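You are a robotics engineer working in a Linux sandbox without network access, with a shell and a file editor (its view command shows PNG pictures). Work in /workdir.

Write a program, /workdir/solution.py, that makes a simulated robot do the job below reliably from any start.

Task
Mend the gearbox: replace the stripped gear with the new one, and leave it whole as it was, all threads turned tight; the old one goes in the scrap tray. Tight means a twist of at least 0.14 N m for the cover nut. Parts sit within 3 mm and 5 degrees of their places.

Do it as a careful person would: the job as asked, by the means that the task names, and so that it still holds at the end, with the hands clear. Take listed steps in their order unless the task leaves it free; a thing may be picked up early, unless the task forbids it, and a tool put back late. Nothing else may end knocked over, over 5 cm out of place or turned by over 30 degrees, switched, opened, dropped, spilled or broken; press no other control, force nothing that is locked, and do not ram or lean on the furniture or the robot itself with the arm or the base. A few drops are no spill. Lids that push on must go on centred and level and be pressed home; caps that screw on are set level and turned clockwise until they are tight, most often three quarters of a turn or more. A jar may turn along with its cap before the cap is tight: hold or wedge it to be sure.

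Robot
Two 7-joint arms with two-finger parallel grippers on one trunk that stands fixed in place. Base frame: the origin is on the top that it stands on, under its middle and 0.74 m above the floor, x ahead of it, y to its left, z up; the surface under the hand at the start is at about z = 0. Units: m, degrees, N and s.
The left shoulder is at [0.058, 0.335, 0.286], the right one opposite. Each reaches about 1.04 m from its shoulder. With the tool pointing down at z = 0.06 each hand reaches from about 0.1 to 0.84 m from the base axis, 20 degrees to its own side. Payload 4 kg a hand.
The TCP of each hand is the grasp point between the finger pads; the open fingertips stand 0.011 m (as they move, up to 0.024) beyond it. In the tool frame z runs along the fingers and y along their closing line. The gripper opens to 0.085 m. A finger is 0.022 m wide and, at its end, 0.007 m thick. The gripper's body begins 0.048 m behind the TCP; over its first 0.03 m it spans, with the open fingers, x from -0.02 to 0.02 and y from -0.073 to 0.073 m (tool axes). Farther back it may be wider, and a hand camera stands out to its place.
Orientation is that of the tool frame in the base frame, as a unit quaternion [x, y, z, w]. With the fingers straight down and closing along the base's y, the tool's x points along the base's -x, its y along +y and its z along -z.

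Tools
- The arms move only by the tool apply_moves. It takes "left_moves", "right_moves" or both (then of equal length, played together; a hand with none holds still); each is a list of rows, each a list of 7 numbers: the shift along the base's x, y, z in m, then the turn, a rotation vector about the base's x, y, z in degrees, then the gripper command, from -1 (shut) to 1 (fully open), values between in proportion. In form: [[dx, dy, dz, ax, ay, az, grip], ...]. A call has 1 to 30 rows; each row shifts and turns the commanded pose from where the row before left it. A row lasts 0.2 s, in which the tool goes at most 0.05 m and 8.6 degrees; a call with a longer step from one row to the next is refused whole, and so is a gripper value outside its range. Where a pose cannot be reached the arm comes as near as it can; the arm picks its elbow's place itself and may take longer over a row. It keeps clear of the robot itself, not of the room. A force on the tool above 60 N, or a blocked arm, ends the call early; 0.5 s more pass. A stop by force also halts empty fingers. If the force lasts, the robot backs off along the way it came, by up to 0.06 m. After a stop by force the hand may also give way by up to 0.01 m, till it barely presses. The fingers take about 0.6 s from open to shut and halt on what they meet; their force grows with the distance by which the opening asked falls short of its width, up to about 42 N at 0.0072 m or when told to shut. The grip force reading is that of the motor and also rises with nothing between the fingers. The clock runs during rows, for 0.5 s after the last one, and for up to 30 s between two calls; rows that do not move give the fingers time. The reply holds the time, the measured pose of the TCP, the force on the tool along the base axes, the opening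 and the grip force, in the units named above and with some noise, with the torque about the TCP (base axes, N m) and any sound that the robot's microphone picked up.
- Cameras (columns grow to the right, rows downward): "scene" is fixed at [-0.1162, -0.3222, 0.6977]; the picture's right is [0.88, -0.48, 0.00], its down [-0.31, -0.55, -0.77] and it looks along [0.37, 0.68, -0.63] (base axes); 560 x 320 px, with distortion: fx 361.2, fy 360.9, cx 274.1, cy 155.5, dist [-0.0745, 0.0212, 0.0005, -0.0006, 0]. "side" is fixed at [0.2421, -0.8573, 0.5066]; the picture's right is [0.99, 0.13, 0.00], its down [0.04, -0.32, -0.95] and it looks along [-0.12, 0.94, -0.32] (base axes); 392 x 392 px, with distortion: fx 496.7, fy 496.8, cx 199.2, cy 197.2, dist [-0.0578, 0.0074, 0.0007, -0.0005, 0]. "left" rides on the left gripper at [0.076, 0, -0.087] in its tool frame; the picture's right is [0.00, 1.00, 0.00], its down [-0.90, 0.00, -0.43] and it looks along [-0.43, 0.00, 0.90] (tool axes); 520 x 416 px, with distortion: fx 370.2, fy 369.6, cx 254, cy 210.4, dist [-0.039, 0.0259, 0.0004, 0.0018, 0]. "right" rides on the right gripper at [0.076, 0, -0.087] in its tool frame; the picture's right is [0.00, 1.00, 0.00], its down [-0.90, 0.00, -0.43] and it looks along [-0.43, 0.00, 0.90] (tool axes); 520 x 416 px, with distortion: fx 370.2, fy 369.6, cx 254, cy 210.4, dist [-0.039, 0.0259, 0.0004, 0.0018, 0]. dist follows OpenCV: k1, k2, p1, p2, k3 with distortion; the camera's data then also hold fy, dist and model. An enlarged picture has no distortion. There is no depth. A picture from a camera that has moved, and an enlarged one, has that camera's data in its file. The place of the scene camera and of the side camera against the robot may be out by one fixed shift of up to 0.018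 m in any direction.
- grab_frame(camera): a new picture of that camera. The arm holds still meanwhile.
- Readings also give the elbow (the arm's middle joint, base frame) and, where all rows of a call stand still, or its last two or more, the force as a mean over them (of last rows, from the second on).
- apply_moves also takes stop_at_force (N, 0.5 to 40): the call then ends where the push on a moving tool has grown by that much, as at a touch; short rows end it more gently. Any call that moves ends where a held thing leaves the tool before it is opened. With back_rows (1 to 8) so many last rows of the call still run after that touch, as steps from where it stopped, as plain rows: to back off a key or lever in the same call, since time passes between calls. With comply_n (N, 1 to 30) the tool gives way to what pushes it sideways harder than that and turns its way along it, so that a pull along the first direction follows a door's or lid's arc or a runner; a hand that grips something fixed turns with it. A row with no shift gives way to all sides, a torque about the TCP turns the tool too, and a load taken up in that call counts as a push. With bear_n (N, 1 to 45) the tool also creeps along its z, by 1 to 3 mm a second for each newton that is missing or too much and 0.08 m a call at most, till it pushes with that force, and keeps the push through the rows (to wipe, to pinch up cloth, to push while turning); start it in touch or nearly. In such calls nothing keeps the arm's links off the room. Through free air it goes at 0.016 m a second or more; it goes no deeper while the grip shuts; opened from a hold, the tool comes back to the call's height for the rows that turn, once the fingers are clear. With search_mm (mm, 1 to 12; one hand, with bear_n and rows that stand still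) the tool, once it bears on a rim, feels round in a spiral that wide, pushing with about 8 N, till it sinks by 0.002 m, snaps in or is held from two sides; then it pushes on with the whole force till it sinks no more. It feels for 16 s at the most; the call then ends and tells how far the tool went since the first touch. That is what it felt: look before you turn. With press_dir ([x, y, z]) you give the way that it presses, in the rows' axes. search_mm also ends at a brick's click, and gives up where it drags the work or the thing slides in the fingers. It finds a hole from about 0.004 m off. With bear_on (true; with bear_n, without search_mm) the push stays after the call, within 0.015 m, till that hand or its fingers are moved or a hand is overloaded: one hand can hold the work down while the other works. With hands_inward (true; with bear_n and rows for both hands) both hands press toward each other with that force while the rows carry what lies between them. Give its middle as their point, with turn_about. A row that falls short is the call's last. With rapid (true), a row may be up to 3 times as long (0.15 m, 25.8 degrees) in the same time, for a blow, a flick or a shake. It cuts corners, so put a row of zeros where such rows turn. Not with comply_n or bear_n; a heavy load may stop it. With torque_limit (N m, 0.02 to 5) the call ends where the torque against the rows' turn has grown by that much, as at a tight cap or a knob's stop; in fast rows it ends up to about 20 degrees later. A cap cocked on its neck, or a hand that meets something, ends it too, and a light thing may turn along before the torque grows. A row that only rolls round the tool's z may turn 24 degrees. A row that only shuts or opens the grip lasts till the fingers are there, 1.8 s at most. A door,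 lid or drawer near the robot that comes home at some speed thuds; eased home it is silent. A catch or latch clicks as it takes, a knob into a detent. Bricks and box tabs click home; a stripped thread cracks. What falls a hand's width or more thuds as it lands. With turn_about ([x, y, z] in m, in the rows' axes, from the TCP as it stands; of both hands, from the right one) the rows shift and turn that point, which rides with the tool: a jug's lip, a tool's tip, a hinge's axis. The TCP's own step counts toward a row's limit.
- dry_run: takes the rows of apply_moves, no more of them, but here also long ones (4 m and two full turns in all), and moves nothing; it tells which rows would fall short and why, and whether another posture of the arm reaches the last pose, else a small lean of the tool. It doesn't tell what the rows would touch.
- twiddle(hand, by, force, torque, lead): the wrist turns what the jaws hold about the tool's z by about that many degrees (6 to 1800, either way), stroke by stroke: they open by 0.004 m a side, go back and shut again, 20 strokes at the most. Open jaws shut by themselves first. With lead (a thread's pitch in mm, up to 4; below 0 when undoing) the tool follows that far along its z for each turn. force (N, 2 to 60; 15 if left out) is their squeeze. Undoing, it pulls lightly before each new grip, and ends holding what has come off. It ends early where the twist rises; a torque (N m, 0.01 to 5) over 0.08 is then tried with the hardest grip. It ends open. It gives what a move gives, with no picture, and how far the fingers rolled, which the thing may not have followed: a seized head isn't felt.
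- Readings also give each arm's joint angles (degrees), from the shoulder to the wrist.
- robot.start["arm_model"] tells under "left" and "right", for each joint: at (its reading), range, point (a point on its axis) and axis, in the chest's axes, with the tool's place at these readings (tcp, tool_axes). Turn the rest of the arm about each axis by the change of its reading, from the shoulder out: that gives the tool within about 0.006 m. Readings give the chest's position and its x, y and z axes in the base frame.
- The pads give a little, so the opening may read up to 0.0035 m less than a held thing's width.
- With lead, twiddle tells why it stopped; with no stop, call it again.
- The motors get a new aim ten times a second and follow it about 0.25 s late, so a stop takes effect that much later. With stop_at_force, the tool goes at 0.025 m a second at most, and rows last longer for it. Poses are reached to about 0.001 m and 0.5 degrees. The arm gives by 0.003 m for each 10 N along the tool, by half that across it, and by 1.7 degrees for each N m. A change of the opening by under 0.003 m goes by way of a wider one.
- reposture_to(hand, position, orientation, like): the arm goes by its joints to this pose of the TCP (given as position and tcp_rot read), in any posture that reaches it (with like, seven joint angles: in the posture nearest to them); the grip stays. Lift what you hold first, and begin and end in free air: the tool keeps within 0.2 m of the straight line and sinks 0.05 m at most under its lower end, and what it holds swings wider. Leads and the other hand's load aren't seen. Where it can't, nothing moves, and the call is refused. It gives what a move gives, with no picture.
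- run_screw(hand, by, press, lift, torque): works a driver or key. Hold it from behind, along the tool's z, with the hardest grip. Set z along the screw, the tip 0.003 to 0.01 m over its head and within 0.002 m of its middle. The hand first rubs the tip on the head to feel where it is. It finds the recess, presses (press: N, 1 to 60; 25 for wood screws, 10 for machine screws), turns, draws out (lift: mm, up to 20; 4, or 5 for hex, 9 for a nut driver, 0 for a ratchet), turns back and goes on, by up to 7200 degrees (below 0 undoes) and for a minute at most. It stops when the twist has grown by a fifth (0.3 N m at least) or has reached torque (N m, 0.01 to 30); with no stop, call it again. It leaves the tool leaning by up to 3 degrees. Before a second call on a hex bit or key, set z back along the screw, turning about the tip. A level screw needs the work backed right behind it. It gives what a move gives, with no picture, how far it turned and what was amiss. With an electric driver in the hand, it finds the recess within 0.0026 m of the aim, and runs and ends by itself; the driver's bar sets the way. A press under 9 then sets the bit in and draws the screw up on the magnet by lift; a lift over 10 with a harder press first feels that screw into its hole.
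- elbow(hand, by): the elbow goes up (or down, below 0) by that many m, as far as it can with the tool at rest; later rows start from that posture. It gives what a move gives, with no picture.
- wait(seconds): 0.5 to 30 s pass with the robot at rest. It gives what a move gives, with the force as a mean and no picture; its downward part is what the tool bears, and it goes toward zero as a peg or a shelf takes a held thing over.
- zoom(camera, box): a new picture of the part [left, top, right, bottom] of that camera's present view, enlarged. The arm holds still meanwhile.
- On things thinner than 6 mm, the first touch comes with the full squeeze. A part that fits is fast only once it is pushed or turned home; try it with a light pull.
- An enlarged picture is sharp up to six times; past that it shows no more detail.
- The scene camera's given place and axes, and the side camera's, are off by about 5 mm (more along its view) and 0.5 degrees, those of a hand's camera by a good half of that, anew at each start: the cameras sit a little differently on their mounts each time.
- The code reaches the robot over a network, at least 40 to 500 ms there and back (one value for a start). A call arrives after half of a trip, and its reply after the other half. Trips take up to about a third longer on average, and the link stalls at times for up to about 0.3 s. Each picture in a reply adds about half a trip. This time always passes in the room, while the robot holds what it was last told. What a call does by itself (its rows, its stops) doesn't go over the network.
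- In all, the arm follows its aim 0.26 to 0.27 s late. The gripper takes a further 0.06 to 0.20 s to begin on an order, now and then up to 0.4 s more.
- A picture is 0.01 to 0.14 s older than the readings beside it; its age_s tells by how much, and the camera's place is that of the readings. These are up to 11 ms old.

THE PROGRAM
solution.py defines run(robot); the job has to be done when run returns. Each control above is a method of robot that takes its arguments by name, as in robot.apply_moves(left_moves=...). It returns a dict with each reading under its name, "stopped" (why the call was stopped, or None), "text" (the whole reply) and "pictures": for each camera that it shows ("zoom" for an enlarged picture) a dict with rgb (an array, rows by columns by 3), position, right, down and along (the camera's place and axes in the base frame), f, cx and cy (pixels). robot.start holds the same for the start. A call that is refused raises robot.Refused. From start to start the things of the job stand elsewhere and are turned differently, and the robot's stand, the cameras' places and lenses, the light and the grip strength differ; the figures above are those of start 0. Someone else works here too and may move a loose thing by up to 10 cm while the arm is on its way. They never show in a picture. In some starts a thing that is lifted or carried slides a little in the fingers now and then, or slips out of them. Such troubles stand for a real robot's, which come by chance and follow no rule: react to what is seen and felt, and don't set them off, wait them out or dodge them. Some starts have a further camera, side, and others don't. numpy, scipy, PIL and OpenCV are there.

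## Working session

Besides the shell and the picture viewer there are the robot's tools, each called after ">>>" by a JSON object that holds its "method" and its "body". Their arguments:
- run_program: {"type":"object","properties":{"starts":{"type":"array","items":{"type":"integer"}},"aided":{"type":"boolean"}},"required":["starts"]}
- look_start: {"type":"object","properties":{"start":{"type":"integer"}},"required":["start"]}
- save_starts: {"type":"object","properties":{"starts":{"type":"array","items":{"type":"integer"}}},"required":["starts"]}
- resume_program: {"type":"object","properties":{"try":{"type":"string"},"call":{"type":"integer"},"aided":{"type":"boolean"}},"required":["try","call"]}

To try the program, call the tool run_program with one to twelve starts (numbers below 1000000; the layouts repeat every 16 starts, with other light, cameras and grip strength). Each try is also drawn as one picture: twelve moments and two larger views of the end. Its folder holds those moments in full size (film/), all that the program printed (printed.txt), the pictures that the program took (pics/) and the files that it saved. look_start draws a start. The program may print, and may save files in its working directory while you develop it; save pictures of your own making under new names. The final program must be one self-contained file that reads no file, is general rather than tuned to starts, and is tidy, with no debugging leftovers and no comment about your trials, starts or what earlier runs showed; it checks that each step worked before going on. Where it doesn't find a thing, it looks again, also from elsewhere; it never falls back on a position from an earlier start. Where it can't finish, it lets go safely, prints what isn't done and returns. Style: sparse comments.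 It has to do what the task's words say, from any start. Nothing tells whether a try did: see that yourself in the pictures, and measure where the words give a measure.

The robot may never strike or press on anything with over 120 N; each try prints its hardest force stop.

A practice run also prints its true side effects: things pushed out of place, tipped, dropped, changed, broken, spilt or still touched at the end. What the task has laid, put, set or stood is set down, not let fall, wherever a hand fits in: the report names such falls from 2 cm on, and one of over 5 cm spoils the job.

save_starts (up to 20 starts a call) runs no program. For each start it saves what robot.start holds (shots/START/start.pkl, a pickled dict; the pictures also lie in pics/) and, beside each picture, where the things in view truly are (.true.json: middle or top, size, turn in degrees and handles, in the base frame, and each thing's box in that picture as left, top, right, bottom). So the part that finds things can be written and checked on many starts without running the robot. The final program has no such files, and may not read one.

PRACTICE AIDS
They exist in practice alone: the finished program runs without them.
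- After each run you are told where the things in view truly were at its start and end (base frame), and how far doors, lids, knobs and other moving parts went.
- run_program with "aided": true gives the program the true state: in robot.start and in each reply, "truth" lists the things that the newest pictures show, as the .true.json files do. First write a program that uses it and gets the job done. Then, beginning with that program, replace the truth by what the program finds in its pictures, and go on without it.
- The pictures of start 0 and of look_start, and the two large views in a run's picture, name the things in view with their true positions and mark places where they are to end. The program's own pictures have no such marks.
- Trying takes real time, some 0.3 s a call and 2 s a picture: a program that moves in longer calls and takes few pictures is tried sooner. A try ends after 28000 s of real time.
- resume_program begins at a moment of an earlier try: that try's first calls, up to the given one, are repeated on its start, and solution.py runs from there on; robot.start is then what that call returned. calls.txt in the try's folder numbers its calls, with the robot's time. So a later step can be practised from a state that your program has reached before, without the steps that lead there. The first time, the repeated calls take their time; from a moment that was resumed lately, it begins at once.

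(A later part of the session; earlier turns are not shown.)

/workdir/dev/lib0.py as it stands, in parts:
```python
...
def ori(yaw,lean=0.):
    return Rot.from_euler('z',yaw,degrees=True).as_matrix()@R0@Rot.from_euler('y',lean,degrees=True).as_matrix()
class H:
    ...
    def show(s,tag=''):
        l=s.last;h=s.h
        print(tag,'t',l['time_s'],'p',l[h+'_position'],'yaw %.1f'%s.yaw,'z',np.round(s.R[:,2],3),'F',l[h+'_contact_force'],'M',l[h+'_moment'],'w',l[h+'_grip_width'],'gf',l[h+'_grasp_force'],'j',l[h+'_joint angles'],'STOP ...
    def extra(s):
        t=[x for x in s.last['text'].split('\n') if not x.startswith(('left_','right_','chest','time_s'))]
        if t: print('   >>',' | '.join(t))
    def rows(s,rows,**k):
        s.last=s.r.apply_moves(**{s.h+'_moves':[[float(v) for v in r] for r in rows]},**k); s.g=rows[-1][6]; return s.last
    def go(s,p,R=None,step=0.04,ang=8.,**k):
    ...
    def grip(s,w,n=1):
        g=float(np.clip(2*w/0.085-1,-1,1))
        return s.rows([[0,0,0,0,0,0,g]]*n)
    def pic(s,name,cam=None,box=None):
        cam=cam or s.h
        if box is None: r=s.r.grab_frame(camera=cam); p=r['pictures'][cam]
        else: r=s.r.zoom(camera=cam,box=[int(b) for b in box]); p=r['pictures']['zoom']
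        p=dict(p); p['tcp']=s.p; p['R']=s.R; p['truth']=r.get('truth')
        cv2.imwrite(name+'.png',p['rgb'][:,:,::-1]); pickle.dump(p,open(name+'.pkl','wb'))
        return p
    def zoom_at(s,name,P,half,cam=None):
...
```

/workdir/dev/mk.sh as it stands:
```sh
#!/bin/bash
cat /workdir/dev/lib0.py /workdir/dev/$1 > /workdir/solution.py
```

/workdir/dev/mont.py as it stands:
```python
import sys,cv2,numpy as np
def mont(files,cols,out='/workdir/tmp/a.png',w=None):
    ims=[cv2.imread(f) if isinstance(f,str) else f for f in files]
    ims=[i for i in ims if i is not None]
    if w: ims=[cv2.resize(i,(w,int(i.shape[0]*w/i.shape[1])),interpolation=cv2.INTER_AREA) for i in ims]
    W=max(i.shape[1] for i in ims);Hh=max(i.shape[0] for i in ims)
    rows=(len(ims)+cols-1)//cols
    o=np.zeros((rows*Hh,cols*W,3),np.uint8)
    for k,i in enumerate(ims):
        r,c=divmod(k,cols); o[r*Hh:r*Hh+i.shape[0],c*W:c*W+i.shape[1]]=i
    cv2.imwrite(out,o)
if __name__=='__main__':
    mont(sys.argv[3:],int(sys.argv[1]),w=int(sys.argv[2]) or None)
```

>>> {"method": "run_program", "body": {"starts": [13]}}

```text
start 13: the program ran to its end; ended at 62 s after 216 calls; force stops 0; side effects: none; picture: runs/004_start13/film.png
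truly, at the start (base frame, m): new gear middle [0.245, 0.164, 0.024], turned -144.0 degrees; clutch spindle middle [0.16, 0.173, 0.057], turned -90.0 degrees; gear cover middle [0.16, 0.19, 0.058], turned -90.0 degrees; cover nut middle [0.16, 0.228, 0.069], turned -90.0 degrees; stripped gear middle [0.16, 0.197, 0.046], turned -90.0 degrees; scrap tray top [0.169, 0.017, 0.004], turned -91.0 degrees; gearbox leaflet middle [0.384, 0.19, 0.133], turned -90.0 degrees; scrap tray middle [0.169, 0.017, 0.013], turned -91.0 degrees; former cheek middle [0.213, -0.192, 0.02], turned -88.0 degrees; gear block middle [0.17, 0.335, 0.009], turned -90.0 degrees; coil former leaflet middle [0.384, -0.36, 0.133], turned -90.0 degrees; former cheek middle [0.125, -0.192, 0.02], turned -90.0 degrees; cheek rest middle [0.125, -0.192, 0.009], turned -90.0 degrees
truly, at the end (base frame, m): new gear middle [0.245, 0.164, 0.024], turned -144.0 degrees; clutch spindle middle [0.16, 0.173, 0.057], turned -90.0 degrees; gear cover middle [0.16, 0.19, 0.058], turned -90.0 degrees; cover nut middle [0.16, 0.228, 0.069], turned -90.0 degrees; stripped gear middle [0.16, 0.197, 0.046], turned -90.0 degrees; scrap tray top [0.169, 0.017, 0.004], turned -91.0 degrees; gear block middle [0.17, 0.335, 0.009], turned -90.0 degrees; gearbox leaflet middle [0.384, 0.19, 0.133], turned -90.0 degrees; scrap tray middle [0.169, 0.017, 0.013], turned -91.0 degrees; former cheek middle [0.213, -0.192, 0.02], turned -88.0 degrees; former cheek middle [0.125, -0.192, 0.02], turned -90.0 degrees; cheek rest middle [0.125, -0.192, 0.009], turned -90.0 degrees; former cheek middle [0.037, -0.192, 0.02], turned -92.0 degrees
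-0.003 -1.   ] F [0.1, 0.3, 0.3] M [0.0, 0.01, -0.02] w 0.0852 gf 0.0 j [66.8, 36.6, -19.0, 77.0, 11.8, 68.6, 138.2] 
wait t 11.4 p [0.1722, 0.188, 0.2009] yaw 44.9 z [-0.003 -0.003 -1.   ] F [0.0, 0.3, -1.1] M [0.01, 0.0, -0.03] w 0.0852 gf 0.1 j [66.8, 36.6, -19.0, 77.0, 11.8, 68.6, 138.2] 
wait t 12.6 p [0.1722, 0.188, 0.201] yaw 44.9 z [-0.003 -0.003 -1.   ] F [-0.3, 0.0, 0.4] M [0.03, 0.0, 0.02] w 0.0852 gf 0.1 j [66.8, 36.6, -19.0, 77.0, 11.8, 68.6, 138.2] 
wait t 13.8 p [0.1722, 0.188, 0.2009] yaw 44.9 z [-0.003 -0.003 -1.   ] F [0.5, 0.5, -0.2] M [0.0, 0.03, -0.02] w 0.0852 gf 0.1 j [66.8, 36.6, -19.0, 77.0, 11.8, 68.6, 138.2] 
wait t 15.0 p [0.1722, 0.188, 0.2009] yaw 44.9 z [-0.003 -0.003 -1.   ] F [0.0, 0.2, -0.4] M [0.04, 0.04, -0.01] w 0.0852 gf 0.1 j [66.8, 36.6, -19.0, 77.0, 11.8, 68.6, 138.2] 
zero t 16.7 p [0.1709, 0.1888, 0.2006] yaw 44.9 z [-0.003 -0.003 -1.   ] F [-0.7, 0.0, 0.0] M [-0.01, -0.01, 0.01] w 0.0852 gf 0.0 j [67.0, 36.6, -19.0, 76.9, 11.9, 68.6, 138.1] 
+1x t 17.6 p [0.1717, 0.1896, 0.2009] yaw 44.9 z [-0.003 -0.003 -1.   ] F [0.0, -0.2, -0.6] M [-0.02, 0.0, -0.05] w 0.0852 gf 0.1 j [66.9, 36.8, -19.0, 76.7, 11.9, 68.8, 138.1] 
+1x t 18.5 p [0.1725, 0.1889, 0.2005] yaw 44.9 z [-0.003 -0.003 -1.   ] F [-0.4, -0.2, -0.7] M [0.0, -0.03, 0.02] w 0.0852 gf 0.1 j [66.8, 36.7, -19.0, 76.8, 11.9, 68.7, 138.3] 
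+1x t 19.4 p [0.1742, 0.1893, 0.2007] yaw 44.9 z [-0.003 -0.003 -1.   ] F [-0.8, 0.0, 0.4] M [-0.04, -0.01, 0.03] w 0.0852 gf 0.0 j [66.7, 36.8, -19.0, 76.6, 11.9, 68.8, 138.4] 
-30z t 20.7 p [0.1732, 0.1886, 0.1704] yaw 44.9 z [-0.003 -0.003 -1.   ] F [-0.1, -0.6, 0.0] M [-0.02, 0.03, -0.03] w 0.0852 gf 0.1 j [66.7, 38.5, -18.9, 79.6, 12.8, 64.3, 137.5] 
wait t 21.9 p [0.1734, 0.1894, 0.1712] yaw 44.9 z [-0.003 -0.003 -1.   ] F [-0.2, 0.1, 0.8] M [-0.02, -0.02, 0.0] w 0.0852 gf 0.1 j [66.7, 38.5, -19.0, 79.4, 12.8, 64.4, 137.6] 
wait t 23.2 p [0.1734, 0.1894, 0.1712] yaw 44.9 z [-0.003 -0.003 -1.   ] F [-0.1, 0.0, 0.6] M [0.0, -0.01, -0.01] w 0.0852 gf 0.0 j [66.7, 38.5, -19.0, 79.4, 12.8, 64.4, 137.6] 
yaw -135..180 step 15
[0.16, 0.228, 0.07] 0 ...BBbbb..........JJJJ
[0.16, 0.278, 0.07] 0 ooooooooooobbbbb.JJJJJ
[0.17, 0.335, 0.06] 0 OooooooooooobbbbbbJjjj
[0.17, 0.385, 0.06] 0 OOOoooooooobbbbbbbbBJJ
[0.066, 0.245, 0.04] 0 ooooooobbbbbbbbbbbbboj
[0.041, 0.111, 0.04] 0 ....................JJ
[0.081, 0.05, 0.04] 0 ...bbbbb..bbb..bbbbbJJ
[0.011, 0.18, 0.04] 0 OO.................JJJ
[0.249, 0.389, 0.04] 0 jjjjjjjjjjjjjjjjjjjjjj
```

```bash
cd /workdir/runs/004_start13; head -5 printed.txt | cut -c1-520; python3 ../../dev/mont.py 2 0 a6.png a7.png
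```

```text
 t 1.4 p [0.3294, 0.6189, 0.4026] yaw 14.9 z [-0.004 -0.001 -1.   ] F [-1.2, 0.4, -0.6] M [-0.01, -0.01, 0.03] w 0.0853 gf 0.1 j [-24.6, 11.5, 29.2, 77.2, -5.4, 92.9, -141.9] 
 t 4.1 p [0.151, 0.7516, 0.3973] yaw 45.0 z [ 0.  0. -1.] F [0.6, -0.2, 0.2] M [0.03, 0.03, -0.01] w 0.0853 gf 0.1 j [-49.0, 18.4, 43.4, 71.9, -12.5, 94.5, -135.1] 
 t 6.0 p [-0.0817, 0.7485, 0.398] yaw 80.0 z [ 0.007  0.001 -1.   ] F [-0.9, 0.5, 0.0] M [0.01, -0.04, 0.01] w 0.0853 gf 0.1 j [-75.7, 22.2, 54.1, 69.7, -18.3, 96.8, -134.4] 
 t 10.2 p [0.1722, 0.188, 0.201] yaw 44.9 z [-0.003 -0.003 -1.   ] F [0.1, 0.3, 0.3] M [0.0, 0.01, -0.02] w 0.0852 gf 0.0 j [66.8, 36.6, -19.0, 77.0, 11.8, 68.6, 138.2] 
wait t 11.4 p [0.1722, 0.188, 0.2009] yaw 44.9 z [-0.003 -0.003 -1.   ] F [0.0, 0.3, -1.1] M [0.01, 0.0, -0.03] w 0.0852 gf 0.1 j [66.8, 36.6, -19.0, 77.0, 11.8, 68.6, 138.2] 
```

View /workdir/tmp/a.png

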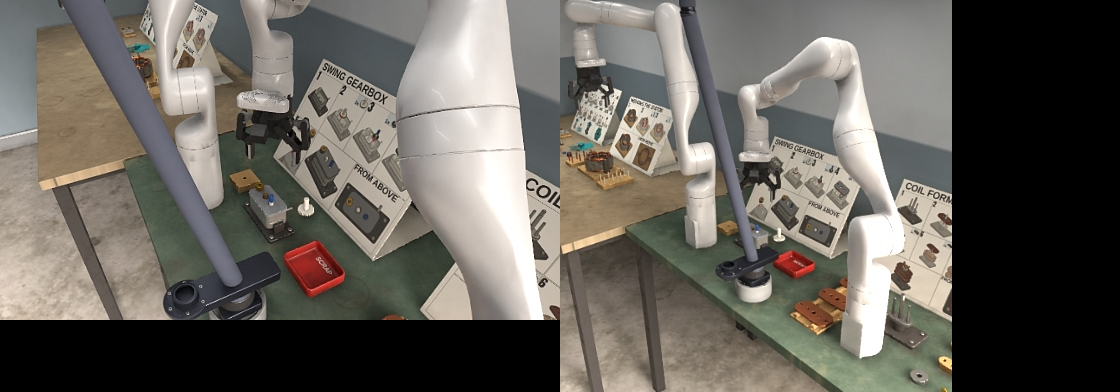

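```bash
cd /workdir; cat >> dev/lib0.py <<'E'
    def fine(s,p,R=None,tol=0.0004,n=5):
        s.go(p,R)
        for k in range(n):
            e=np.linalg.norm(np.array(p)-s.p)
            if e<tol: break
            s.go(p,R)
    def down(s,d,f=4,step=0.002,**k):
        n=int(np.ceil(d/step))
        return s.rows([[0,0,-d/n,0,0,0,s.g]]*n,stop_at_force=f,**k)
def park(robot):
    l=H(robot,'left')
    l.go([0.33,0.62,0.40],ori(15))
    l.go([0.15,0.75,0.40],ori(45))
    l.go([-0.08,0.75,0.40],ori(80))
    return l
def tr(h,names=('cover nut','gear cover','clutch spindle','stripped gear','new gear')):
    t=h.last.get('truth')
    if isinstance(t,dict): t=t.get('things',t)
    for x in t or []:
        if x['name'] in names: print('     T',x['name'],x['centre'],x['yaw'],x['tilt'],{k:v for k,v in x.items() if k not in('name','centre','yaw','tilt','size','foot_top_z','box')})
E
cat > dev/e3.py <<'E'
def run(robot):
    l=park(robot); h=H(robot); h.last=l.last
    h.go([0.25,0.05,0.31],ori(0)); 
    h.go([0.15,-0.09,0.15],ori(90)); 
    h.go([0.23,-0.09,0.04],ori(90)); 
    for w in (0.085,0.07,0.054,0.04,0.03,0.02,0.01,0.0):
        h.grip(w); h.go([0.23,-0.09,0.03]); h.down(0.025,3,0.001); h.show(w); h.extra(); h.go([0.23,-0.09,0.04])
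        h.pic('f%d'%(w*1000))
    h.grip(0.035)
    h.go([0.2,-0.05,0.15],ori(45))
    h.go([0.16,0.228,0.13],ori(45))
    h.fine([0.16,0.228,0.105],ori(45)); h.show(); h.pic('n0')
    h.fine([0.16,0.228,0.088],ori(45)); h.show(); h.pic('n1'); tr(h)
    h.grip(0.016); h.show(); h.extra(); h.pic('n2')
    for k in range(3):
        h.last=robot.twiddle(hand='right',by=-180,force=20,lead=-1.0); h.show('tw'); h.extra(); tr(h); h.pic('n%d'%(3+k))
E
dev/mk.sh e3.py
```

```text
(no output)
```

>>> {"method": "run_program", "body": {"starts": [13], "aided": true}}

```text
start 13: the program ran to its end; ended at 195 s after 71 calls; force stops 0; side effects: none; picture: runs/005_start13/film.png
truly, at the start (base frame, m): new gear middle [0.245, 0.164, 0.024], turned -144.0 degrees; clutch spindle middle [0.16, 0.173, 0.057], turned -90.0 degrees; gear cover middle [0.16, 0.19, 0.058], turned -90.0 degrees; cover nut middle [0.16, 0.228, 0.069], turned -90.0 degrees; stripped gear middle [0.16, 0.197, 0.046], turned -90.0 degrees; scrap tray top [0.169, 0.017, 0.004], turned -91.0 degrees; gearbox leaflet middle [0.384, 0.19, 0.133], turned -90.0 degrees; scrap tray middle [0.169, 0.017, 0.013], turned -91.0 degrees; former cheek middle [0.213, -0.192, 0.02], turned -88.0 degrees; gear block middle [0.17, 0.335, 0.009], turned -90.0 degrees; coil former leaflet middle [0.384, -0.36, 0.133], turned -90.0 degrees; former cheek middle [0.125, -0.192, 0.02], turned -90.0 degrees; cheek rest middle [0.125, -0.192, 0.009], turned -90.0 degrees
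truly, at the end (base frame, m): new gear middle [0.245, 0.164, 0.024], turned -144.0 degrees; clutch spindle middle [0.16, 0.173, 0.057], turned -90.0 degrees; gear cover middle [0.16, 0.19, 0.058], turned -90.0 degrees; cover nut middle [0.16, 0.228, 0.07], turned 89.0 degrees; stripped gear middle [0.16, 0.197, 0.046], turned -90.0 degrees; scrap tray top [0.169, 0.017, 0.004], turned -91.0 degrees; gear block middle [0.17, 0.335, 0.009], turned -90.0 degrees; gearbox leaflet middle [0.384, 0.19, 0.133], turned -90.0 degrees; scrap tray middle [0.169, 0.017, 0.013], turned -91.0 degrees; former cheek middle [0.125, -0.192, 0.02], turned -90.0 degrees; former cheek middle [0.213, -0.192, 0.02], turned -88.0 degrees; cheek rest middle [0.125, -0.192, 0.009], turned -90.0 degrees; former cheek middle [0.037, -0.192, 0.02], turned -92.0 degrees
ong as the tool got
   >> right joints allow a turn about the tool's z of: [360.0, -30.0] | stopped in row 8 (right hand): the force on the tool changed by as much as was asked; the commanded pose now lies on the row's line, as far along as the tool got
 t 74.3 p [0.1605, 0.228, 0.1053] yaw 45.0 z [-0.002 -0.005 -1.   ] F [-0.7, -0.5, 0.9] M [0.01, -0.01, 0.0] w 0.0349 gf 0.1 j [59.2, 52.8, -41.4, 74.9, 35.3, 65.4, 121.1] 
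 t 80.2 p [0.16, 0.2284, 0.0878] yaw 44.9 z [ 0.  0. -1.] F [0.2, -0.9, -0.3] M [0.04, -0.02, 0.01] w 0.0349 gf 0.1 j [59.5, 53.9, -40.7, 76.2, 36.3, 63.0, 120.2] 
     T new gear [0.245, 0.164, 0.024] -144.0 0 {}
     T clutch spindle [0.16, 0.173, 0.057] -90.0 0 {}
     T gear cover [0.16, 0.19, 0.058] -90.0 0 {}
     T cover nut [0.16, 0.228, 0.069] -90.0 0 {}
     T stripped gear [0.16, 0.197, 0.046] -90.0 0 {}
 t 81.8 p [0.1603, 0.228, 0.0877] yaw 44.9 z [ 0.001 -0.002 -1.   ] F [0.1, -0.9, 0.1] M [0.02, 0.02, 0.0] w 0.02 gf 15.4 j [59.5, 53.9, -40.7, 76.2, 36.3, 63.0, 120.1] 
   >> right joints allow a turn about the tool's z of: [60.0, -70.0]
tw t 119.0 p [0.16, 0.2276, 0.0884] yaw 45.0 z [ 0.01   0.006 -1.   ] F [0.4, -0.9, 0.0] M [-0.01, -0.01, -0.01] w 0.0296 gf 0.0 j [59.4, 53.6, -41.0, 77.1, 37.2, 62.4, 119.2] 
   >> fingers rolled: -180.0 | strokes: 4
     T new gear [0.245, 0.164, 0.024] -144.0 0 {}
     T clutch spindle [0.16, 0.173, 0.057] -90.0 0 {}
     T gear cover [0.16, 0.19, 0.058] -90.0 0 {}
     T cover nut [0.16, 0.228, 0.069] 90.0 0 {}
     T stripped gear [0.16, 0.197, 0.046] -90.0 0 {}
tw t 156.6 p [0.1597, 0.2271, 0.0892] yaw 45.0 z [ 0.008  0.016 -1.   ] F [0.2, -0.6, -0.2] M [-0.04, 0.01, 0.03] w 0.0296 gf 0.0 j [58.9, 53.3, -41.5, 77.9, 37.6, 61.7, 118.8] 
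   >> fingers rolled: -180.0 | strokes: 4
     T new gear [0.245, 0.164, 0.024] -144.0 0 {}
     T clutch spindle [0.16, 0.173, 0.057] -90.0 0 {}
     T gear cover [0.16, 0.19, 0.058] -90.0 0 {}
     T cover nut [0.16, 0.228, 0.07] -90.0 0 {}
     T stripped gear [0.16, 0.197, 0.046] -90.0 0 {}
tw t 194.5 p [0.16, 0.2271, 0.0897] yaw 44.7 z [-0.002  0.025 -1.   ] F [0.0, -0.4, -0.5] M [0.04, -0.02, 0.0] w 0.03 gf 0.0 j [58.2, 53.3, -42.1, 78.2, 37.6, 61.2, 118.6] 
   >> fingers rolled: -180.0 | strokes: 4
     T new gear [0.245, 0.164, 0.024] -144.0 0 {}
     T clutch spindle [0.16, 0.173, 0.057] -90.0 0 {}
     T gear cover [0.16, 0.19, 0.058] -90.0 0 {}
     T cover nut [0.16, 0.228, 0.07] 89.0 0 {}
     T stripped gear [0.16, 0.197, 0.046] -90.0 0 {}
```

```bash
cd /workdir/runs/005_start13; head -16 printed.txt | grep -v '>>' | cut -c1-150; python3 ../../dev/mont.py 3 0 f0.png f10.png f54.png n0.png n2.png n5.png; cat calls.txt | tail -12; cat pics/*true.json | tail -c 600; ls pics | tail -5
```

```text
0.085 t 19.2 p [0.2287, -0.0898, 0.0112] yaw 90.0 z [-0.006  0.    -1.   ] F [-1.0, 0.6, -0.3] M [0.0, 0.0, -0.03] w 0.0852 gf 0.1 j [27.3, 42.1, -37.
0.07 t 26.5 p [0.2297, -0.0895, 0.0164] yaw 90.0 z [-0.006  0.    -1.   ] F [-0.1, 0.1, 0.8] M [-0.01, -0.01, 0.0] w 0.0698 gf 0.0 j [26.1, 41.6, -39.
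0.054 t 32.5 p [0.2298, -0.0888, 0.0201] yaw 89.9 z [-0.006  0.    -1.   ] F [0.6, -0.3, 0.3] M [0.02, -0.01, -0.03] w 0.0541 gf 0.0 j [25.3, 41.3, -4
0.04 t 38.8 p [0.2295, -0.0879, 0.0224] yaw 89.8 z [-0.006  0.    -1.   ] F [0.0, -0.2, -0.4] M [-0.01, 0.03, -0.01] w 0.0398 gf 0.0 j [25.0, 41.1, -4
0.03 t 44.6 p [0.2303, -0.0897, 0.0237] yaw 89.8 z [-0.006  0.    -1.   ] F [-0.3, -0.2, 0.4] M [-0.02, -0.01, -0.01] w 0.0299 gf 0.0 j [24.4, 41.0, -
0.02 t 50.3 p [0.2316, -0.0908, 0.0242] yaw 89.8 z [-0.006  0.    -1.   ] F [-0.1, -0.2, 0.5] M [0.01, 0.0, 0.01] w 0.0198 gf 0.0 j [23.9, 41.0, -41.6
0.01 t 55.9 p [0.2318, -0.09, 0.0243] yaw 89.9 z [-0.006  0.    -1.   ] F [0.2, -0.5, 0.5] M [0.01, 0.02, 0.0] w 0.0099 gf 0.1 j [23.7, 41.1, -41.9, 1
0.0 t 61.4 p [0.2297, -0.0888, 0.0237] yaw 89.9 z [-0.006  0.    -1.   ] F [0.3, 0.1, 0.9] M [0.02, 0.0, -0.02] w 0.0 gf 29.8 j [24.2, 41.2, -41.9, 13
60 78.4 s apply_moves
61 79.3 s apply_moves
62 80.2 s apply_moves
63 80.4 s grab_frame
64 81.8 s apply_moves
65 82.0 s grab_frame
66 119.0 s twiddle
67 119.2 s grab_frame
68 156.6 s twiddle
69 156.8 s grab_frame
70 194.5 s twiddle
71 194.7 s grab_frame
081_right.png
084_right.json
084_right.png
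087_right.json
087_right.pngcat: 'pics/*true.json': No such file or directory
```

View /workdir/tmp/a.png

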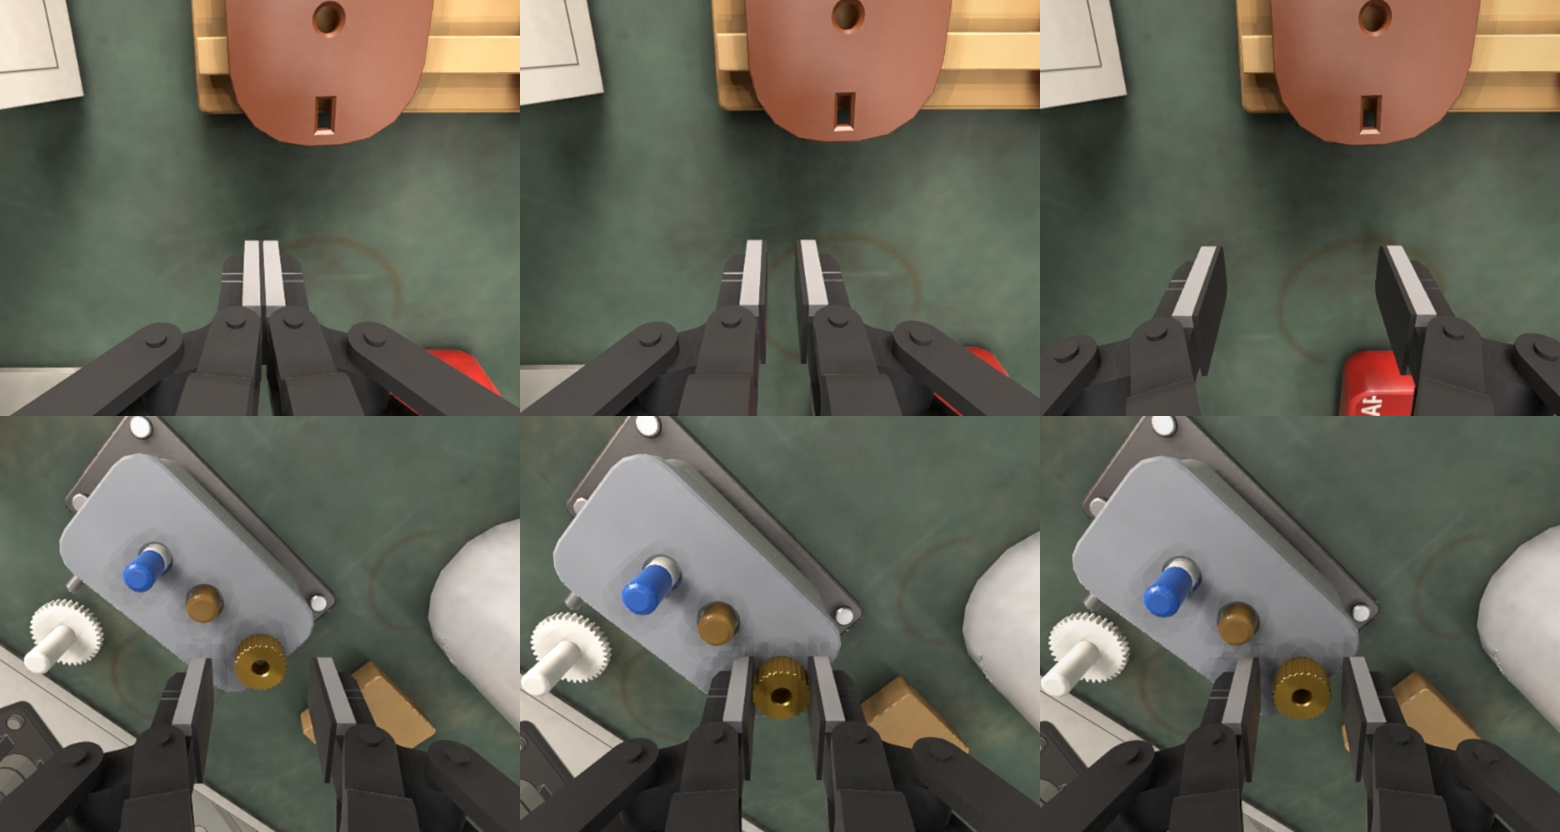

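```bash
cd /workdir; cat > dev/e4.py <<'E'
def run(robot):
    h=H(robot); h.g=-0.3
    h.fine([0.16,0.228,0.0895],ori(45))
    for k in range(4):
        h.last=robot.twiddle(hand='right',by=-360,force=20,lead=-1.0); h.show('tw'); h.extra(); tr(h,['cover nut']); h.pic('n%d'%(k))
        if h.last['right_grip_width']<0.023: break
E
dev/mk.sh e4.py
```

```text
(no output)
```

>>> {"method": "resume_program", "body": {"try": "005_start13", "call": 71, "aided": true}}

```text
start 13: the program ran to its end; ended at 480 s after 14 calls; force stops 0; side effects: none; picture: runs/006_start13/film.png
truly, at the start (base frame, m): new gear middle [0.245, 0.164, 0.024], turned -144.0 degrees; clutch spindle middle [0.16, 0.173, 0.057], turned -90.0 degrees; gear cover middle [0.16, 0.19, 0.058], turned -90.0 degrees; cover nut middle [0.16, 0.228, 0.069], turned -90.0 degrees; stripped gear middle [0.16, 0.197, 0.046], turned -90.0 degrees; scrap tray top [0.169, 0.017, 0.004], turned -91.0 degrees; gearbox leaflet middle [0.384, 0.19, 0.133], turned -90.0 degrees; scrap tray middle [0.169, 0.017, 0.013], turned -91.0 degrees; former cheek middle [0.213, -0.192, 0.02], turned -88.0 degrees; gear block middle [0.17, 0.335, 0.009], turned -90.0 degrees; coil former leaflet middle [0.384, -0.36, 0.133], turned -90.0 degrees; former cheek middle [0.125, -0.192, 0.02], turned -90.0 degrees; cheek rest middle [0.125, -0.192, 0.009], turned -90.0 degrees
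truly, at the end (base frame, m): new gear middle [0.245, 0.164, 0.024], turned -144.0 degrees; clutch spindle middle [0.16, 0.173, 0.057], turned -90.0 degrees; gear cover middle [0.16, 0.19, 0.058], turned -90.0 degrees; cover nut middle [0.16, 0.228, 0.074], turned 90.0 degrees; stripped gear middle [0.16, 0.197, 0.046], turned -90.0 degrees; scrap tray top [0.169, 0.017, 0.004], turned -91.0 degrees; gear block middle [0.17, 0.335, 0.009], turned -90.0 degrees; gearbox leaflet middle [0.384, 0.19, 0.133], turned -90.0 degrees; scrap tray middle [0.169, 0.017, 0.013], turned -91.0 degrees; former cheek middle [0.125, -0.192, 0.02], turned -90.0 degrees; former cheek middle [0.213, -0.192, 0.02], turned -88.0 degrees; cheek rest middle [0.125, -0.192, 0.009], turned -90.0 degrees; former cheek middle [0.037, -0.192, 0.02], turned -92.0 degrees
tw t 269.7 p [0.1605, 0.2279, 0.0903] yaw 44.6 z [-0.008  0.01  -1.   ] F [-0.4, -0.1, 0.7] M [0.04, -0.01, 0.01] w 0.031 gf 0.0 j [58.2, 54.0, -42.5, 76.7, 37.3, 62.9, 119.1] 
   >> fingers rolled: -360.0 | strokes: 7
     T cover nut [0.16, 0.228, 0.071] 89.0 0 {}
tw t 339.8 p [0.1602, 0.2273, 0.0914] yaw 44.1 z [-0.016  0.019 -1.   ] F [0.1, -1.0, 0.9] M [0.01, 0.01, -0.02] w 0.0295 gf 0.1 j [57.6, 53.8, -43.0, 77.4, 37.3, 62.2, 118.7] 
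   >> fingers rolled: -360.0 | strokes: 7
     T cover nut [0.16, 0.228, 0.072] 89.0 0 {}
tw t 410.2 p [0.1601, 0.227, 0.0927] yaw 43.4 z [-0.023  0.019 -1.   ] F [-0.2, -0.4, -0.2] M [0.02, -0.02, -0.03] w 0.0299 gf 0.1 j [57.3, 53.8, -43.3, 77.2, 37.0, 62.4, 118.4] 
   >> fingers rolled: -360.0 | strokes: 7
     T cover nut [0.16, 0.228, 0.073] 89.0 0 {}
tw t 479.9 p [0.1598, 0.227, 0.094] yaw 43.4 z [-0.016  0.007 -1.   ] F [0.2, -0.2, -0.1] M [-0.02, 0.01, -0.02] w 0.031 gf 0.1 j [57.9, 53.9, -43.0, 76.4, 36.9, 63.5, 118.4] 
   >> fingers rolled: -360.0 | strokes: 7
     T cover nut [0.16, 0.228, 0.074] 90.0 0 {}
```

```bash
cd /workdir; tail -3 runs/006_start13/calls.txt; cat > dev/e4.py <<'E'
def run(robot):
    h=H(robot); h.g=-0.3
    h.fine([0.16,0.228,0.0935],ori(45))
    for k in range(8):
        h.last=robot.twiddle(hand='right',by=-180,force=20,lead=-1.0); h.show('tw'); h.extra(); tr(h,['cover nut']); h.pic('n%d'%(k))
        if h.last['right_grip_width']<0.023: break
E
dev/mk.sh e4.py
```

```text
83 410.4 s grab_frame
84 479.9 s twiddle
85 480.1 s grab_frame
```

>>> {"method": "resume_program", "body": {"try": "006_start13", "call": 85, "aided": true}}

```text
start 13: the program ran to its end; ended at 539 s after 10 calls; force stops 0; side effects: sg nut is still touched; picture: runs/007_start13/film.png
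truly, at the start (base frame, m): new gear middle [0.245, 0.164, 0.024], turned -144.0 degrees; clutch spindle middle [0.16, 0.173, 0.057], turned -90.0 degrees; gear cover middle [0.16, 0.19, 0.058], turned -90.0 degrees; cover nut middle [0.16, 0.228, 0.069], turned -90.0 degrees; stripped gear middle [0.16, 0.197, 0.046], turned -90.0 degrees; scrap tray top [0.169, 0.017, 0.004], turned -91.0 degrees; gearbox leaflet middle [0.384, 0.19, 0.133], turned -90.0 degrees; scrap tray middle [0.169, 0.017, 0.013], turned -91.0 degrees; former cheek middle [0.213, -0.192, 0.02], turned -88.0 degrees; gear block middle [0.17, 0.335, 0.009], turned -90.0 degrees; coil former leaflet middle [0.384, -0.36, 0.133], turned -90.0 degrees; former cheek middle [0.125, -0.192, 0.02], turned -90.0 degrees; cheek rest middle [0.125, -0.192, 0.009], turned -90.0 degrees
truly, at the end (base frame, m): new gear middle [0.245, 0.164, 0.024], turned -144.0 degrees; clutch spindle middle [0.16, 0.173, 0.057], turned -90.0 degrees; gear cover middle [0.16, 0.19, 0.058], turned -90.0 degrees; cover nut middle [0.16, 0.228, 0.08], turned 17.0 degrees; stripped gear middle [0.16, 0.197, 0.046], turned -90.0 degrees; scrap tray top [0.169, 0.017, 0.004], turned -91.0 degrees; gear block middle [0.17, 0.335, 0.009], turned -90.0 degrees; gearbox leaflet middle [0.384, 0.19, 0.133], turned -90.0 degrees; scrap tray middle [0.169, 0.017, 0.013], turned -91.0 degrees; former cheek middle [0.125, -0.192, 0.02], turned -90.0 degrees; former cheek middle [0.213, -0.192, 0.02], turned -88.0 degrees; cheek rest middle [0.125, -0.192, 0.009], turned -90.0 degrees; narrow wedge middle [0.011, 0.966, 0.026], turned -90.0 degrees; former cheek middle [0.037, -0.192, 0.02], turned -92.0 degrees; narrow wedge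 middle [0.047, 0.966, 0.026], turned -90.0 degrees
tw t 523.4 p [0.1595, 0.2275, 0.0943] yaw 44.6 z [ 0.014  0.002 -1.   ] F [-0.4, -0.1, 0.7] M [0.04, -0.01, 0.01] w 0.031 gf 0.0 j [59.4, 53.5, -41.9, 76.4, 37.7, 63.9, 118.4] 
   >> fingers rolled: -180.0 | strokes: 4
     T cover nut [0.16, 0.228, 0.075] -93.0 0 {}
tw t 538.5 p [0.1595, 0.2274, 0.0998] yaw 94.4 z [ 0.014  0.003 -1.   ] F [-0.7, -0.2, -0.3] M [0.01, -0.04, 0.03] w 0.02 gf 39.6 j [55.3, 57.1, -52.6, 76.0, 46.5, 68.9, 163.0] STOP it has come off its thread and is still held
   >> fingers rolled: -110.0 | strokes: 2 | stopped: it has come off its thread and is still held
     T cover nut [0.16, 0.228, 0.08] 17.0 1 {}
```

```bash
cd /workdir; tail -1 runs/007_start13/calls.txt; cat > dev/e5.py <<'E'
def run(robot):
    h=H(robot); h.g=-1
    h.go([0.16,0.228,0.12],ori(90)); h.show(); h.pic('c0'); h.zoom_at('c1',[0.16,0.228,0.08],0.025)
    h.zoom_at('c2',[0.16,0.228,0.08],0.03,'scene')
    h.go([0.24,0.27,0.12],ori(90)); h.go([0.24,0.27,0.035]); h.down(0.02,3); h.show('nut down'); tr(h,['cover nut'])
    h.grip(0.035); h.go([0.24,0.27,0.12]); h.grip(0.075)
    h.go([0.16,0.19,0.12],ori(90)); h.zoom_at('c3',[0.16,0.21,0.062],0.035)
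    h.fine([0.16,0.19,0.073],ori(90)); h.show(); h.grip(0.048); h.show(); h.pic('c4')
    h.rows([[0,0,0.002,0,0,0,h.g]]*6); h.show('lift'); tr(h)
    h.rows([[0,0,0.005,0,0,0,h.g]]*7); h.show('lift'); tr(h); h.pic('c5')
    h.zoom_at('c6',[0.16,0.19,0.08],0.05,'side')
    h.go([0.24,0.06,0.12],ori(90)); h.pic('c7','scene')
E
dev/mk.sh e5.py
```

```text
95 538.7 s grab_frame
```

>>> {"method": "resume_program", "body": {"try": "007_start13", "call": 95, "aided": true}}

```text
start 13: the program crashed; ended at 540 s after 3 calls; force stops 0; side effects: sg nut is still touched; picture: runs/008_start13/film.png
truly, at the start (base frame, m): new gear middle [0.245, 0.164, 0.024], turned -144.0 degrees; clutch spindle middle [0.16, 0.173, 0.057], turned -90.0 degrees; gear cover middle [0.16, 0.19, 0.058], turned -90.0 degrees; cover nut middle [0.16, 0.228, 0.069], turned -90.0 degrees; stripped gear middle [0.16, 0.197, 0.046], turned -90.0 degrees; scrap tray top [0.169, 0.017, 0.004], turned -91.0 degrees; gearbox leaflet middle [0.384, 0.19, 0.133], turned -90.0 degrees; scrap tray middle [0.169, 0.017, 0.013], turned -91.0 degrees; former cheek middle [0.213, -0.192, 0.02], turned -88.0 degrees; gear block middle [0.17, 0.335, 0.009], turned -90.0 degrees; coil former leaflet middle [0.384, -0.36, 0.133], turned -90.0 degrees; former cheek middle [0.125, -0.192, 0.02], turned -90.0 degrees; cheek rest middle [0.125, -0.192, 0.009], turned -90.0 degrees
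truly, at the end (base frame, m): new gear middle [0.245, 0.164, 0.024], turned -144.0 degrees; clutch spindle middle [0.16, 0.173, 0.057], turned -90.0 degrees; gear cover middle [0.16, 0.19, 0.058], turned -90.0 degrees; cover nut middle [0.159, 0.228, 0.101], turned 14.0 degrees; stripped gear middle [0.16, 0.197, 0.046], turned -90.0 degrees; scrap tray top [0.169, 0.017, 0.004], turned -91.0 degrees; gear block middle [0.17, 0.335, 0.009], turned -90.0 degrees; gearbox leaflet middle [0.384, 0.19, 0.133], turned -90.0 degrees; scrap tray middle [0.169, 0.017, 0.013], turned -91.0 degrees; former cheek middle [0.125, -0.192, 0.02], turned -90.0 degrees; former cheek middle [0.213, -0.192, 0.02], turned -88.0 degrees; cheek rest middle [0.125, -0.192, 0.009], turned -90.0 degrees; narrow wedge middle [0.011, 0.966, 0.026], turned -90.0 degrees; former cheek middle [0.037, -0.192, 0.02], turned -92.0 degrees; narrow wedge middle [0.047, 0.966, 0.026], turned -90.0 degrees
 t 539.5 p [0.1593, 0.2281, 0.1205] yaw 90.2 z [-0.     0.003 -1.   ] F [-0.3, 0.6, -0.2] M [0.0, 0.02, 0.01] w 0.0199 gf 40.1 j [55.0, 55.6, -53.1, 74.3, 44.2, 71.0, 160.7] 
Traceback (most recent call last):
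  File "solution.py", line 80, in run
    h.zoom_at('c2',[0.16,0.228,0.08],0.03,'scene')
    ~~~~~~~~~^^^^^^^^^^^^^^^^^^^^^^^^^^^^^^^^^^^^^
  File "solution.py", line 50, in zoom_at
    q=s.r.start['pictures'][cam]; c=q['position']; A=np.array([q['right'],q['down'],q['along']]).T; f,cx,cy=q['f'],q['cx'],q['cy']; Hh,W=q['rgb'].shape[:2]
      ~~~~~~~~~~~~~~~~~~~~~^^^^^
KeyError: 'scene'
```

```bash
cd /workdir; sed -i "s/q=s.r.start\['pictures'\]\[cam\]; c=/s.cams=getattr(s,'cams',{}); q=s.cams[cam]=s.cams.get(cam) or s.r.grab_frame(camera=cam)['pictures'][cam]; c=/" dev/lib0.py; dev/mk.sh e5.py
```

```text
(no output)
```

>>> {"method": "resume_program", "body": {"try": "007_start13", "call": 95, "aided": true}}

```text
start 13: the program ran to its end; ended at 567 s after 28 calls; force stops 0; side effects: sg cover is still touched; picture: runs/009_start13/film.png
truly, at the start (base frame, m): new gear middle [0.245, 0.164, 0.024], turned -144.0 degrees; clutch spindle middle [0.16, 0.173, 0.057], turned -90.0 degrees; gear cover middle [0.16, 0.19, 0.058], turned -90.0 degrees; cover nut middle [0.16, 0.228, 0.069], turned -90.0 degrees; stripped gear middle [0.16, 0.197, 0.046], turned -90.0 degrees; scrap tray top [0.169, 0.017, 0.004], turned -91.0 degrees; gearbox leaflet middle [0.384, 0.19, 0.133], turned -90.0 degrees; scrap tray middle [0.169, 0.017, 0.013], turned -91.0 degrees; former cheek middle [0.213, -0.192, 0.02], turned -88.0 degrees; gear block middle [0.17, 0.335, 0.009], turned -90.0 degrees; coil former leaflet middle [0.384, -0.36, 0.133], turned -90.0 degrees; former cheek middle [0.125, -0.192, 0.02], turned -90.0 degrees; cheek rest middle [0.125, -0.192, 0.009], turned -90.0 degrees
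truly, at the end (base frame, m): new gear middle [0.245, 0.164, 0.024], turned -144.0 degrees; clutch spindle middle [0.16, 0.173, 0.057], turned -90.0 degrees; gear cover middle [0.242, 0.058, 0.104], turned -90.0 degrees; cover nut middle [0.24, 0.27, 0.007], turned 14.0 degrees; stripped gear middle [0.16, 0.197, 0.046], turned -90.0 degrees; scrap tray top [0.169, 0.017, 0.004], turned -91.0 degrees; scrap tray middle [0.169, 0.017, 0.013], turned -91.0 degrees; gearbox leaflet middle [0.384, 0.19, 0.133], turned -90.0 degrees; former cheek middle [0.213, -0.192, 0.02], turned -88.0 degrees; former cheek middle [0.125, -0.192, 0.02], turned -90.0 degrees; cheek rest middle [0.125, -0.192, 0.009], turned -90.0 degrees; gear block middle [0.17, 0.335, 0.009], turned -90.0 degrees; former cheek middle [0.037, -0.192, 0.02], turned -92.0 degrees; narrow wedge middle [0.011, 0.966, 0.026], turned -90.0 degrees; coil former leaflet middle [0.384, -0.36, 0.133], turned -90.0 degrees; narrow wedge middle [0.047, 0.966, 0.026], turned -90.0 degrees
 t 539.7 p [0.159, 0.2282, 0.1196] yaw 90.2 z [-0.004 -0.001 -1.   ] F [0.3, 0.0, -0.7] M [-0.01, 0.01, -0.01] w 0.02 gf 39.5 j [55.0, 55.8, -53.1, 74.1, 44.1, 71.1, 160.8] 
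nut down t 545.8 p [0.2402, 0.2698, 0.0266] yaw 90.1 z [ 0.003  0.    -1.   ] F [0.4, -0.2, 0.9] M [-0.02, -0.01, 0.0] w 0.02 gf 40.1 j [54.3, 68.0, -48.4, 62.2, 48.5, 68.3, 170.4] STOP stopped in row 8 (right hand): the force on the tool changed by as much as was asked; the commanded pose now lies on the row's line, as far along as the tool got
     T cover nut [0.24, 0.27, 0.007] 14.0 0 {}
 t 557.2 p [0.1603, 0.1907, 0.0724] yaw 90.0 z [-0.008 -0.003 -1.   ] F [0.0, 0.6, 0.7] M [0.01, 0.0, 0.0] w 0.0747 gf 0.0 j [52.1, 55.6, -50.6, 85.4, 45.9, 61.5, 157.0] 
 t 559.5 p [0.16, 0.1906, 0.0735] yaw 90.0 z [-0.008 -0.003 -1.   ] F [0.7, -0.6, 3.4] M [0.01, -0.03, -0.04] w 0.0542 gf 23.9 j [52.1, 55.5, -50.7, 85.3, 45.8, 61.6, 157.0] 
lift t 561.7 p [0.16, 0.1898, 0.086] yaw 89.8 z [-0.008  0.    -1.   ] F [1.0, 2.0, -0.2] M [0.03, -0.02, -0.03] w 0.0542 gf 23.8 j [51.8, 54.5, -51.4, 85.0, 45.0, 62.7, 157.4] 
     T new gear [0.245, 0.164, 0.024] -144.0 0 {}
     T clutch spindle [0.16, 0.173, 0.057] -90.0 0 {}
     T gear cover [0.16, 0.189, 0.07] -90.0 0 {}
     T cover nut [0.24, 0.27, 0.007] 14.0 0 {}
     T stripped gear [0.16, 0.197, 0.046] -90.0 0 {}
lift t 563.8 p [0.1593, 0.1903, 0.1206] yaw 90.0 z [-0.008 -0.003 -1.   ] F [0.1, 0.2, 0.3] M [-0.01, 0.01, 0.02] w 0.0542 gf 23.6 j [51.3, 52.0, -53.3, 82.9, 42.7, 66.9, 159.1] 
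     T new gear [0.245, 0.164, 0.024] -144.0 0 {}
     T clutch spindle [0.16, 0.173, 0.057] -90.0 0 {}
     T gear cover [0.159, 0.19, 0.105] -90.0 0 {}
     T cover nut [0.24, 0.27, 0.007] 14.0 0 {}
     T stripped gear [0.16, 0.197, 0.046] -90.0 0 {}
```

```bash
cd /workdir/runs/009_start13; tail -1 calls.txt; python3 ../../dev/mont.py 3 0 c1.png c2.png c3.png c4.png c5.png c6.png; cd /workdir; cat > dev/e6.py <<'E'
def run(robot):
    h=H(robot); h.g=2*0.048/0.085-1
    h.go([0.26,0.04,0.12],ori(90)); h.go([0.26,0.04,0.04]); h.down(0.03,3); h.show('cover down'); tr(h,['gear cover'])
    h.grip(0.068); h.go([0.26,0.04,0.12]); h.grip(0.03)
    h.go([0.16,0.24,0.13],ori(90)); h.pic('d0'); h.zoom_at('d1',[0.16,0.19,0.05],0.05)
    h.zoom_at('d2',[0.16,0.19,0.05],0.04,'scene')
    h.fine([0.16,0.173,0.094],ori(90)); h.show(); h.pic('d3'); h.grip(0.003); h.show()
    h.rows([[0,0,0.002,0,0,0,h.g]]*6); h.show('lift'); tr(h)
    h.rows([[0,0,0.005,0,0,0,h.g]]*7); h.show('lift'); tr(h); h.pic('d4')
    h.zoom_at('d5',[0.16,0.19,0.05],0.045)
    h.zoom_at('d6',[0.16,0.173,0.10],0.04,'side')
    h.zoom_at('d7',[0.16,0.173,0.10],0.04,'scene')
    h.zoom_at('d8',[0.245,0.164,0.024],0.03,'side')
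E
dev/mk.sh e6.py
```

```text
123 566.5 s grab_frame
```

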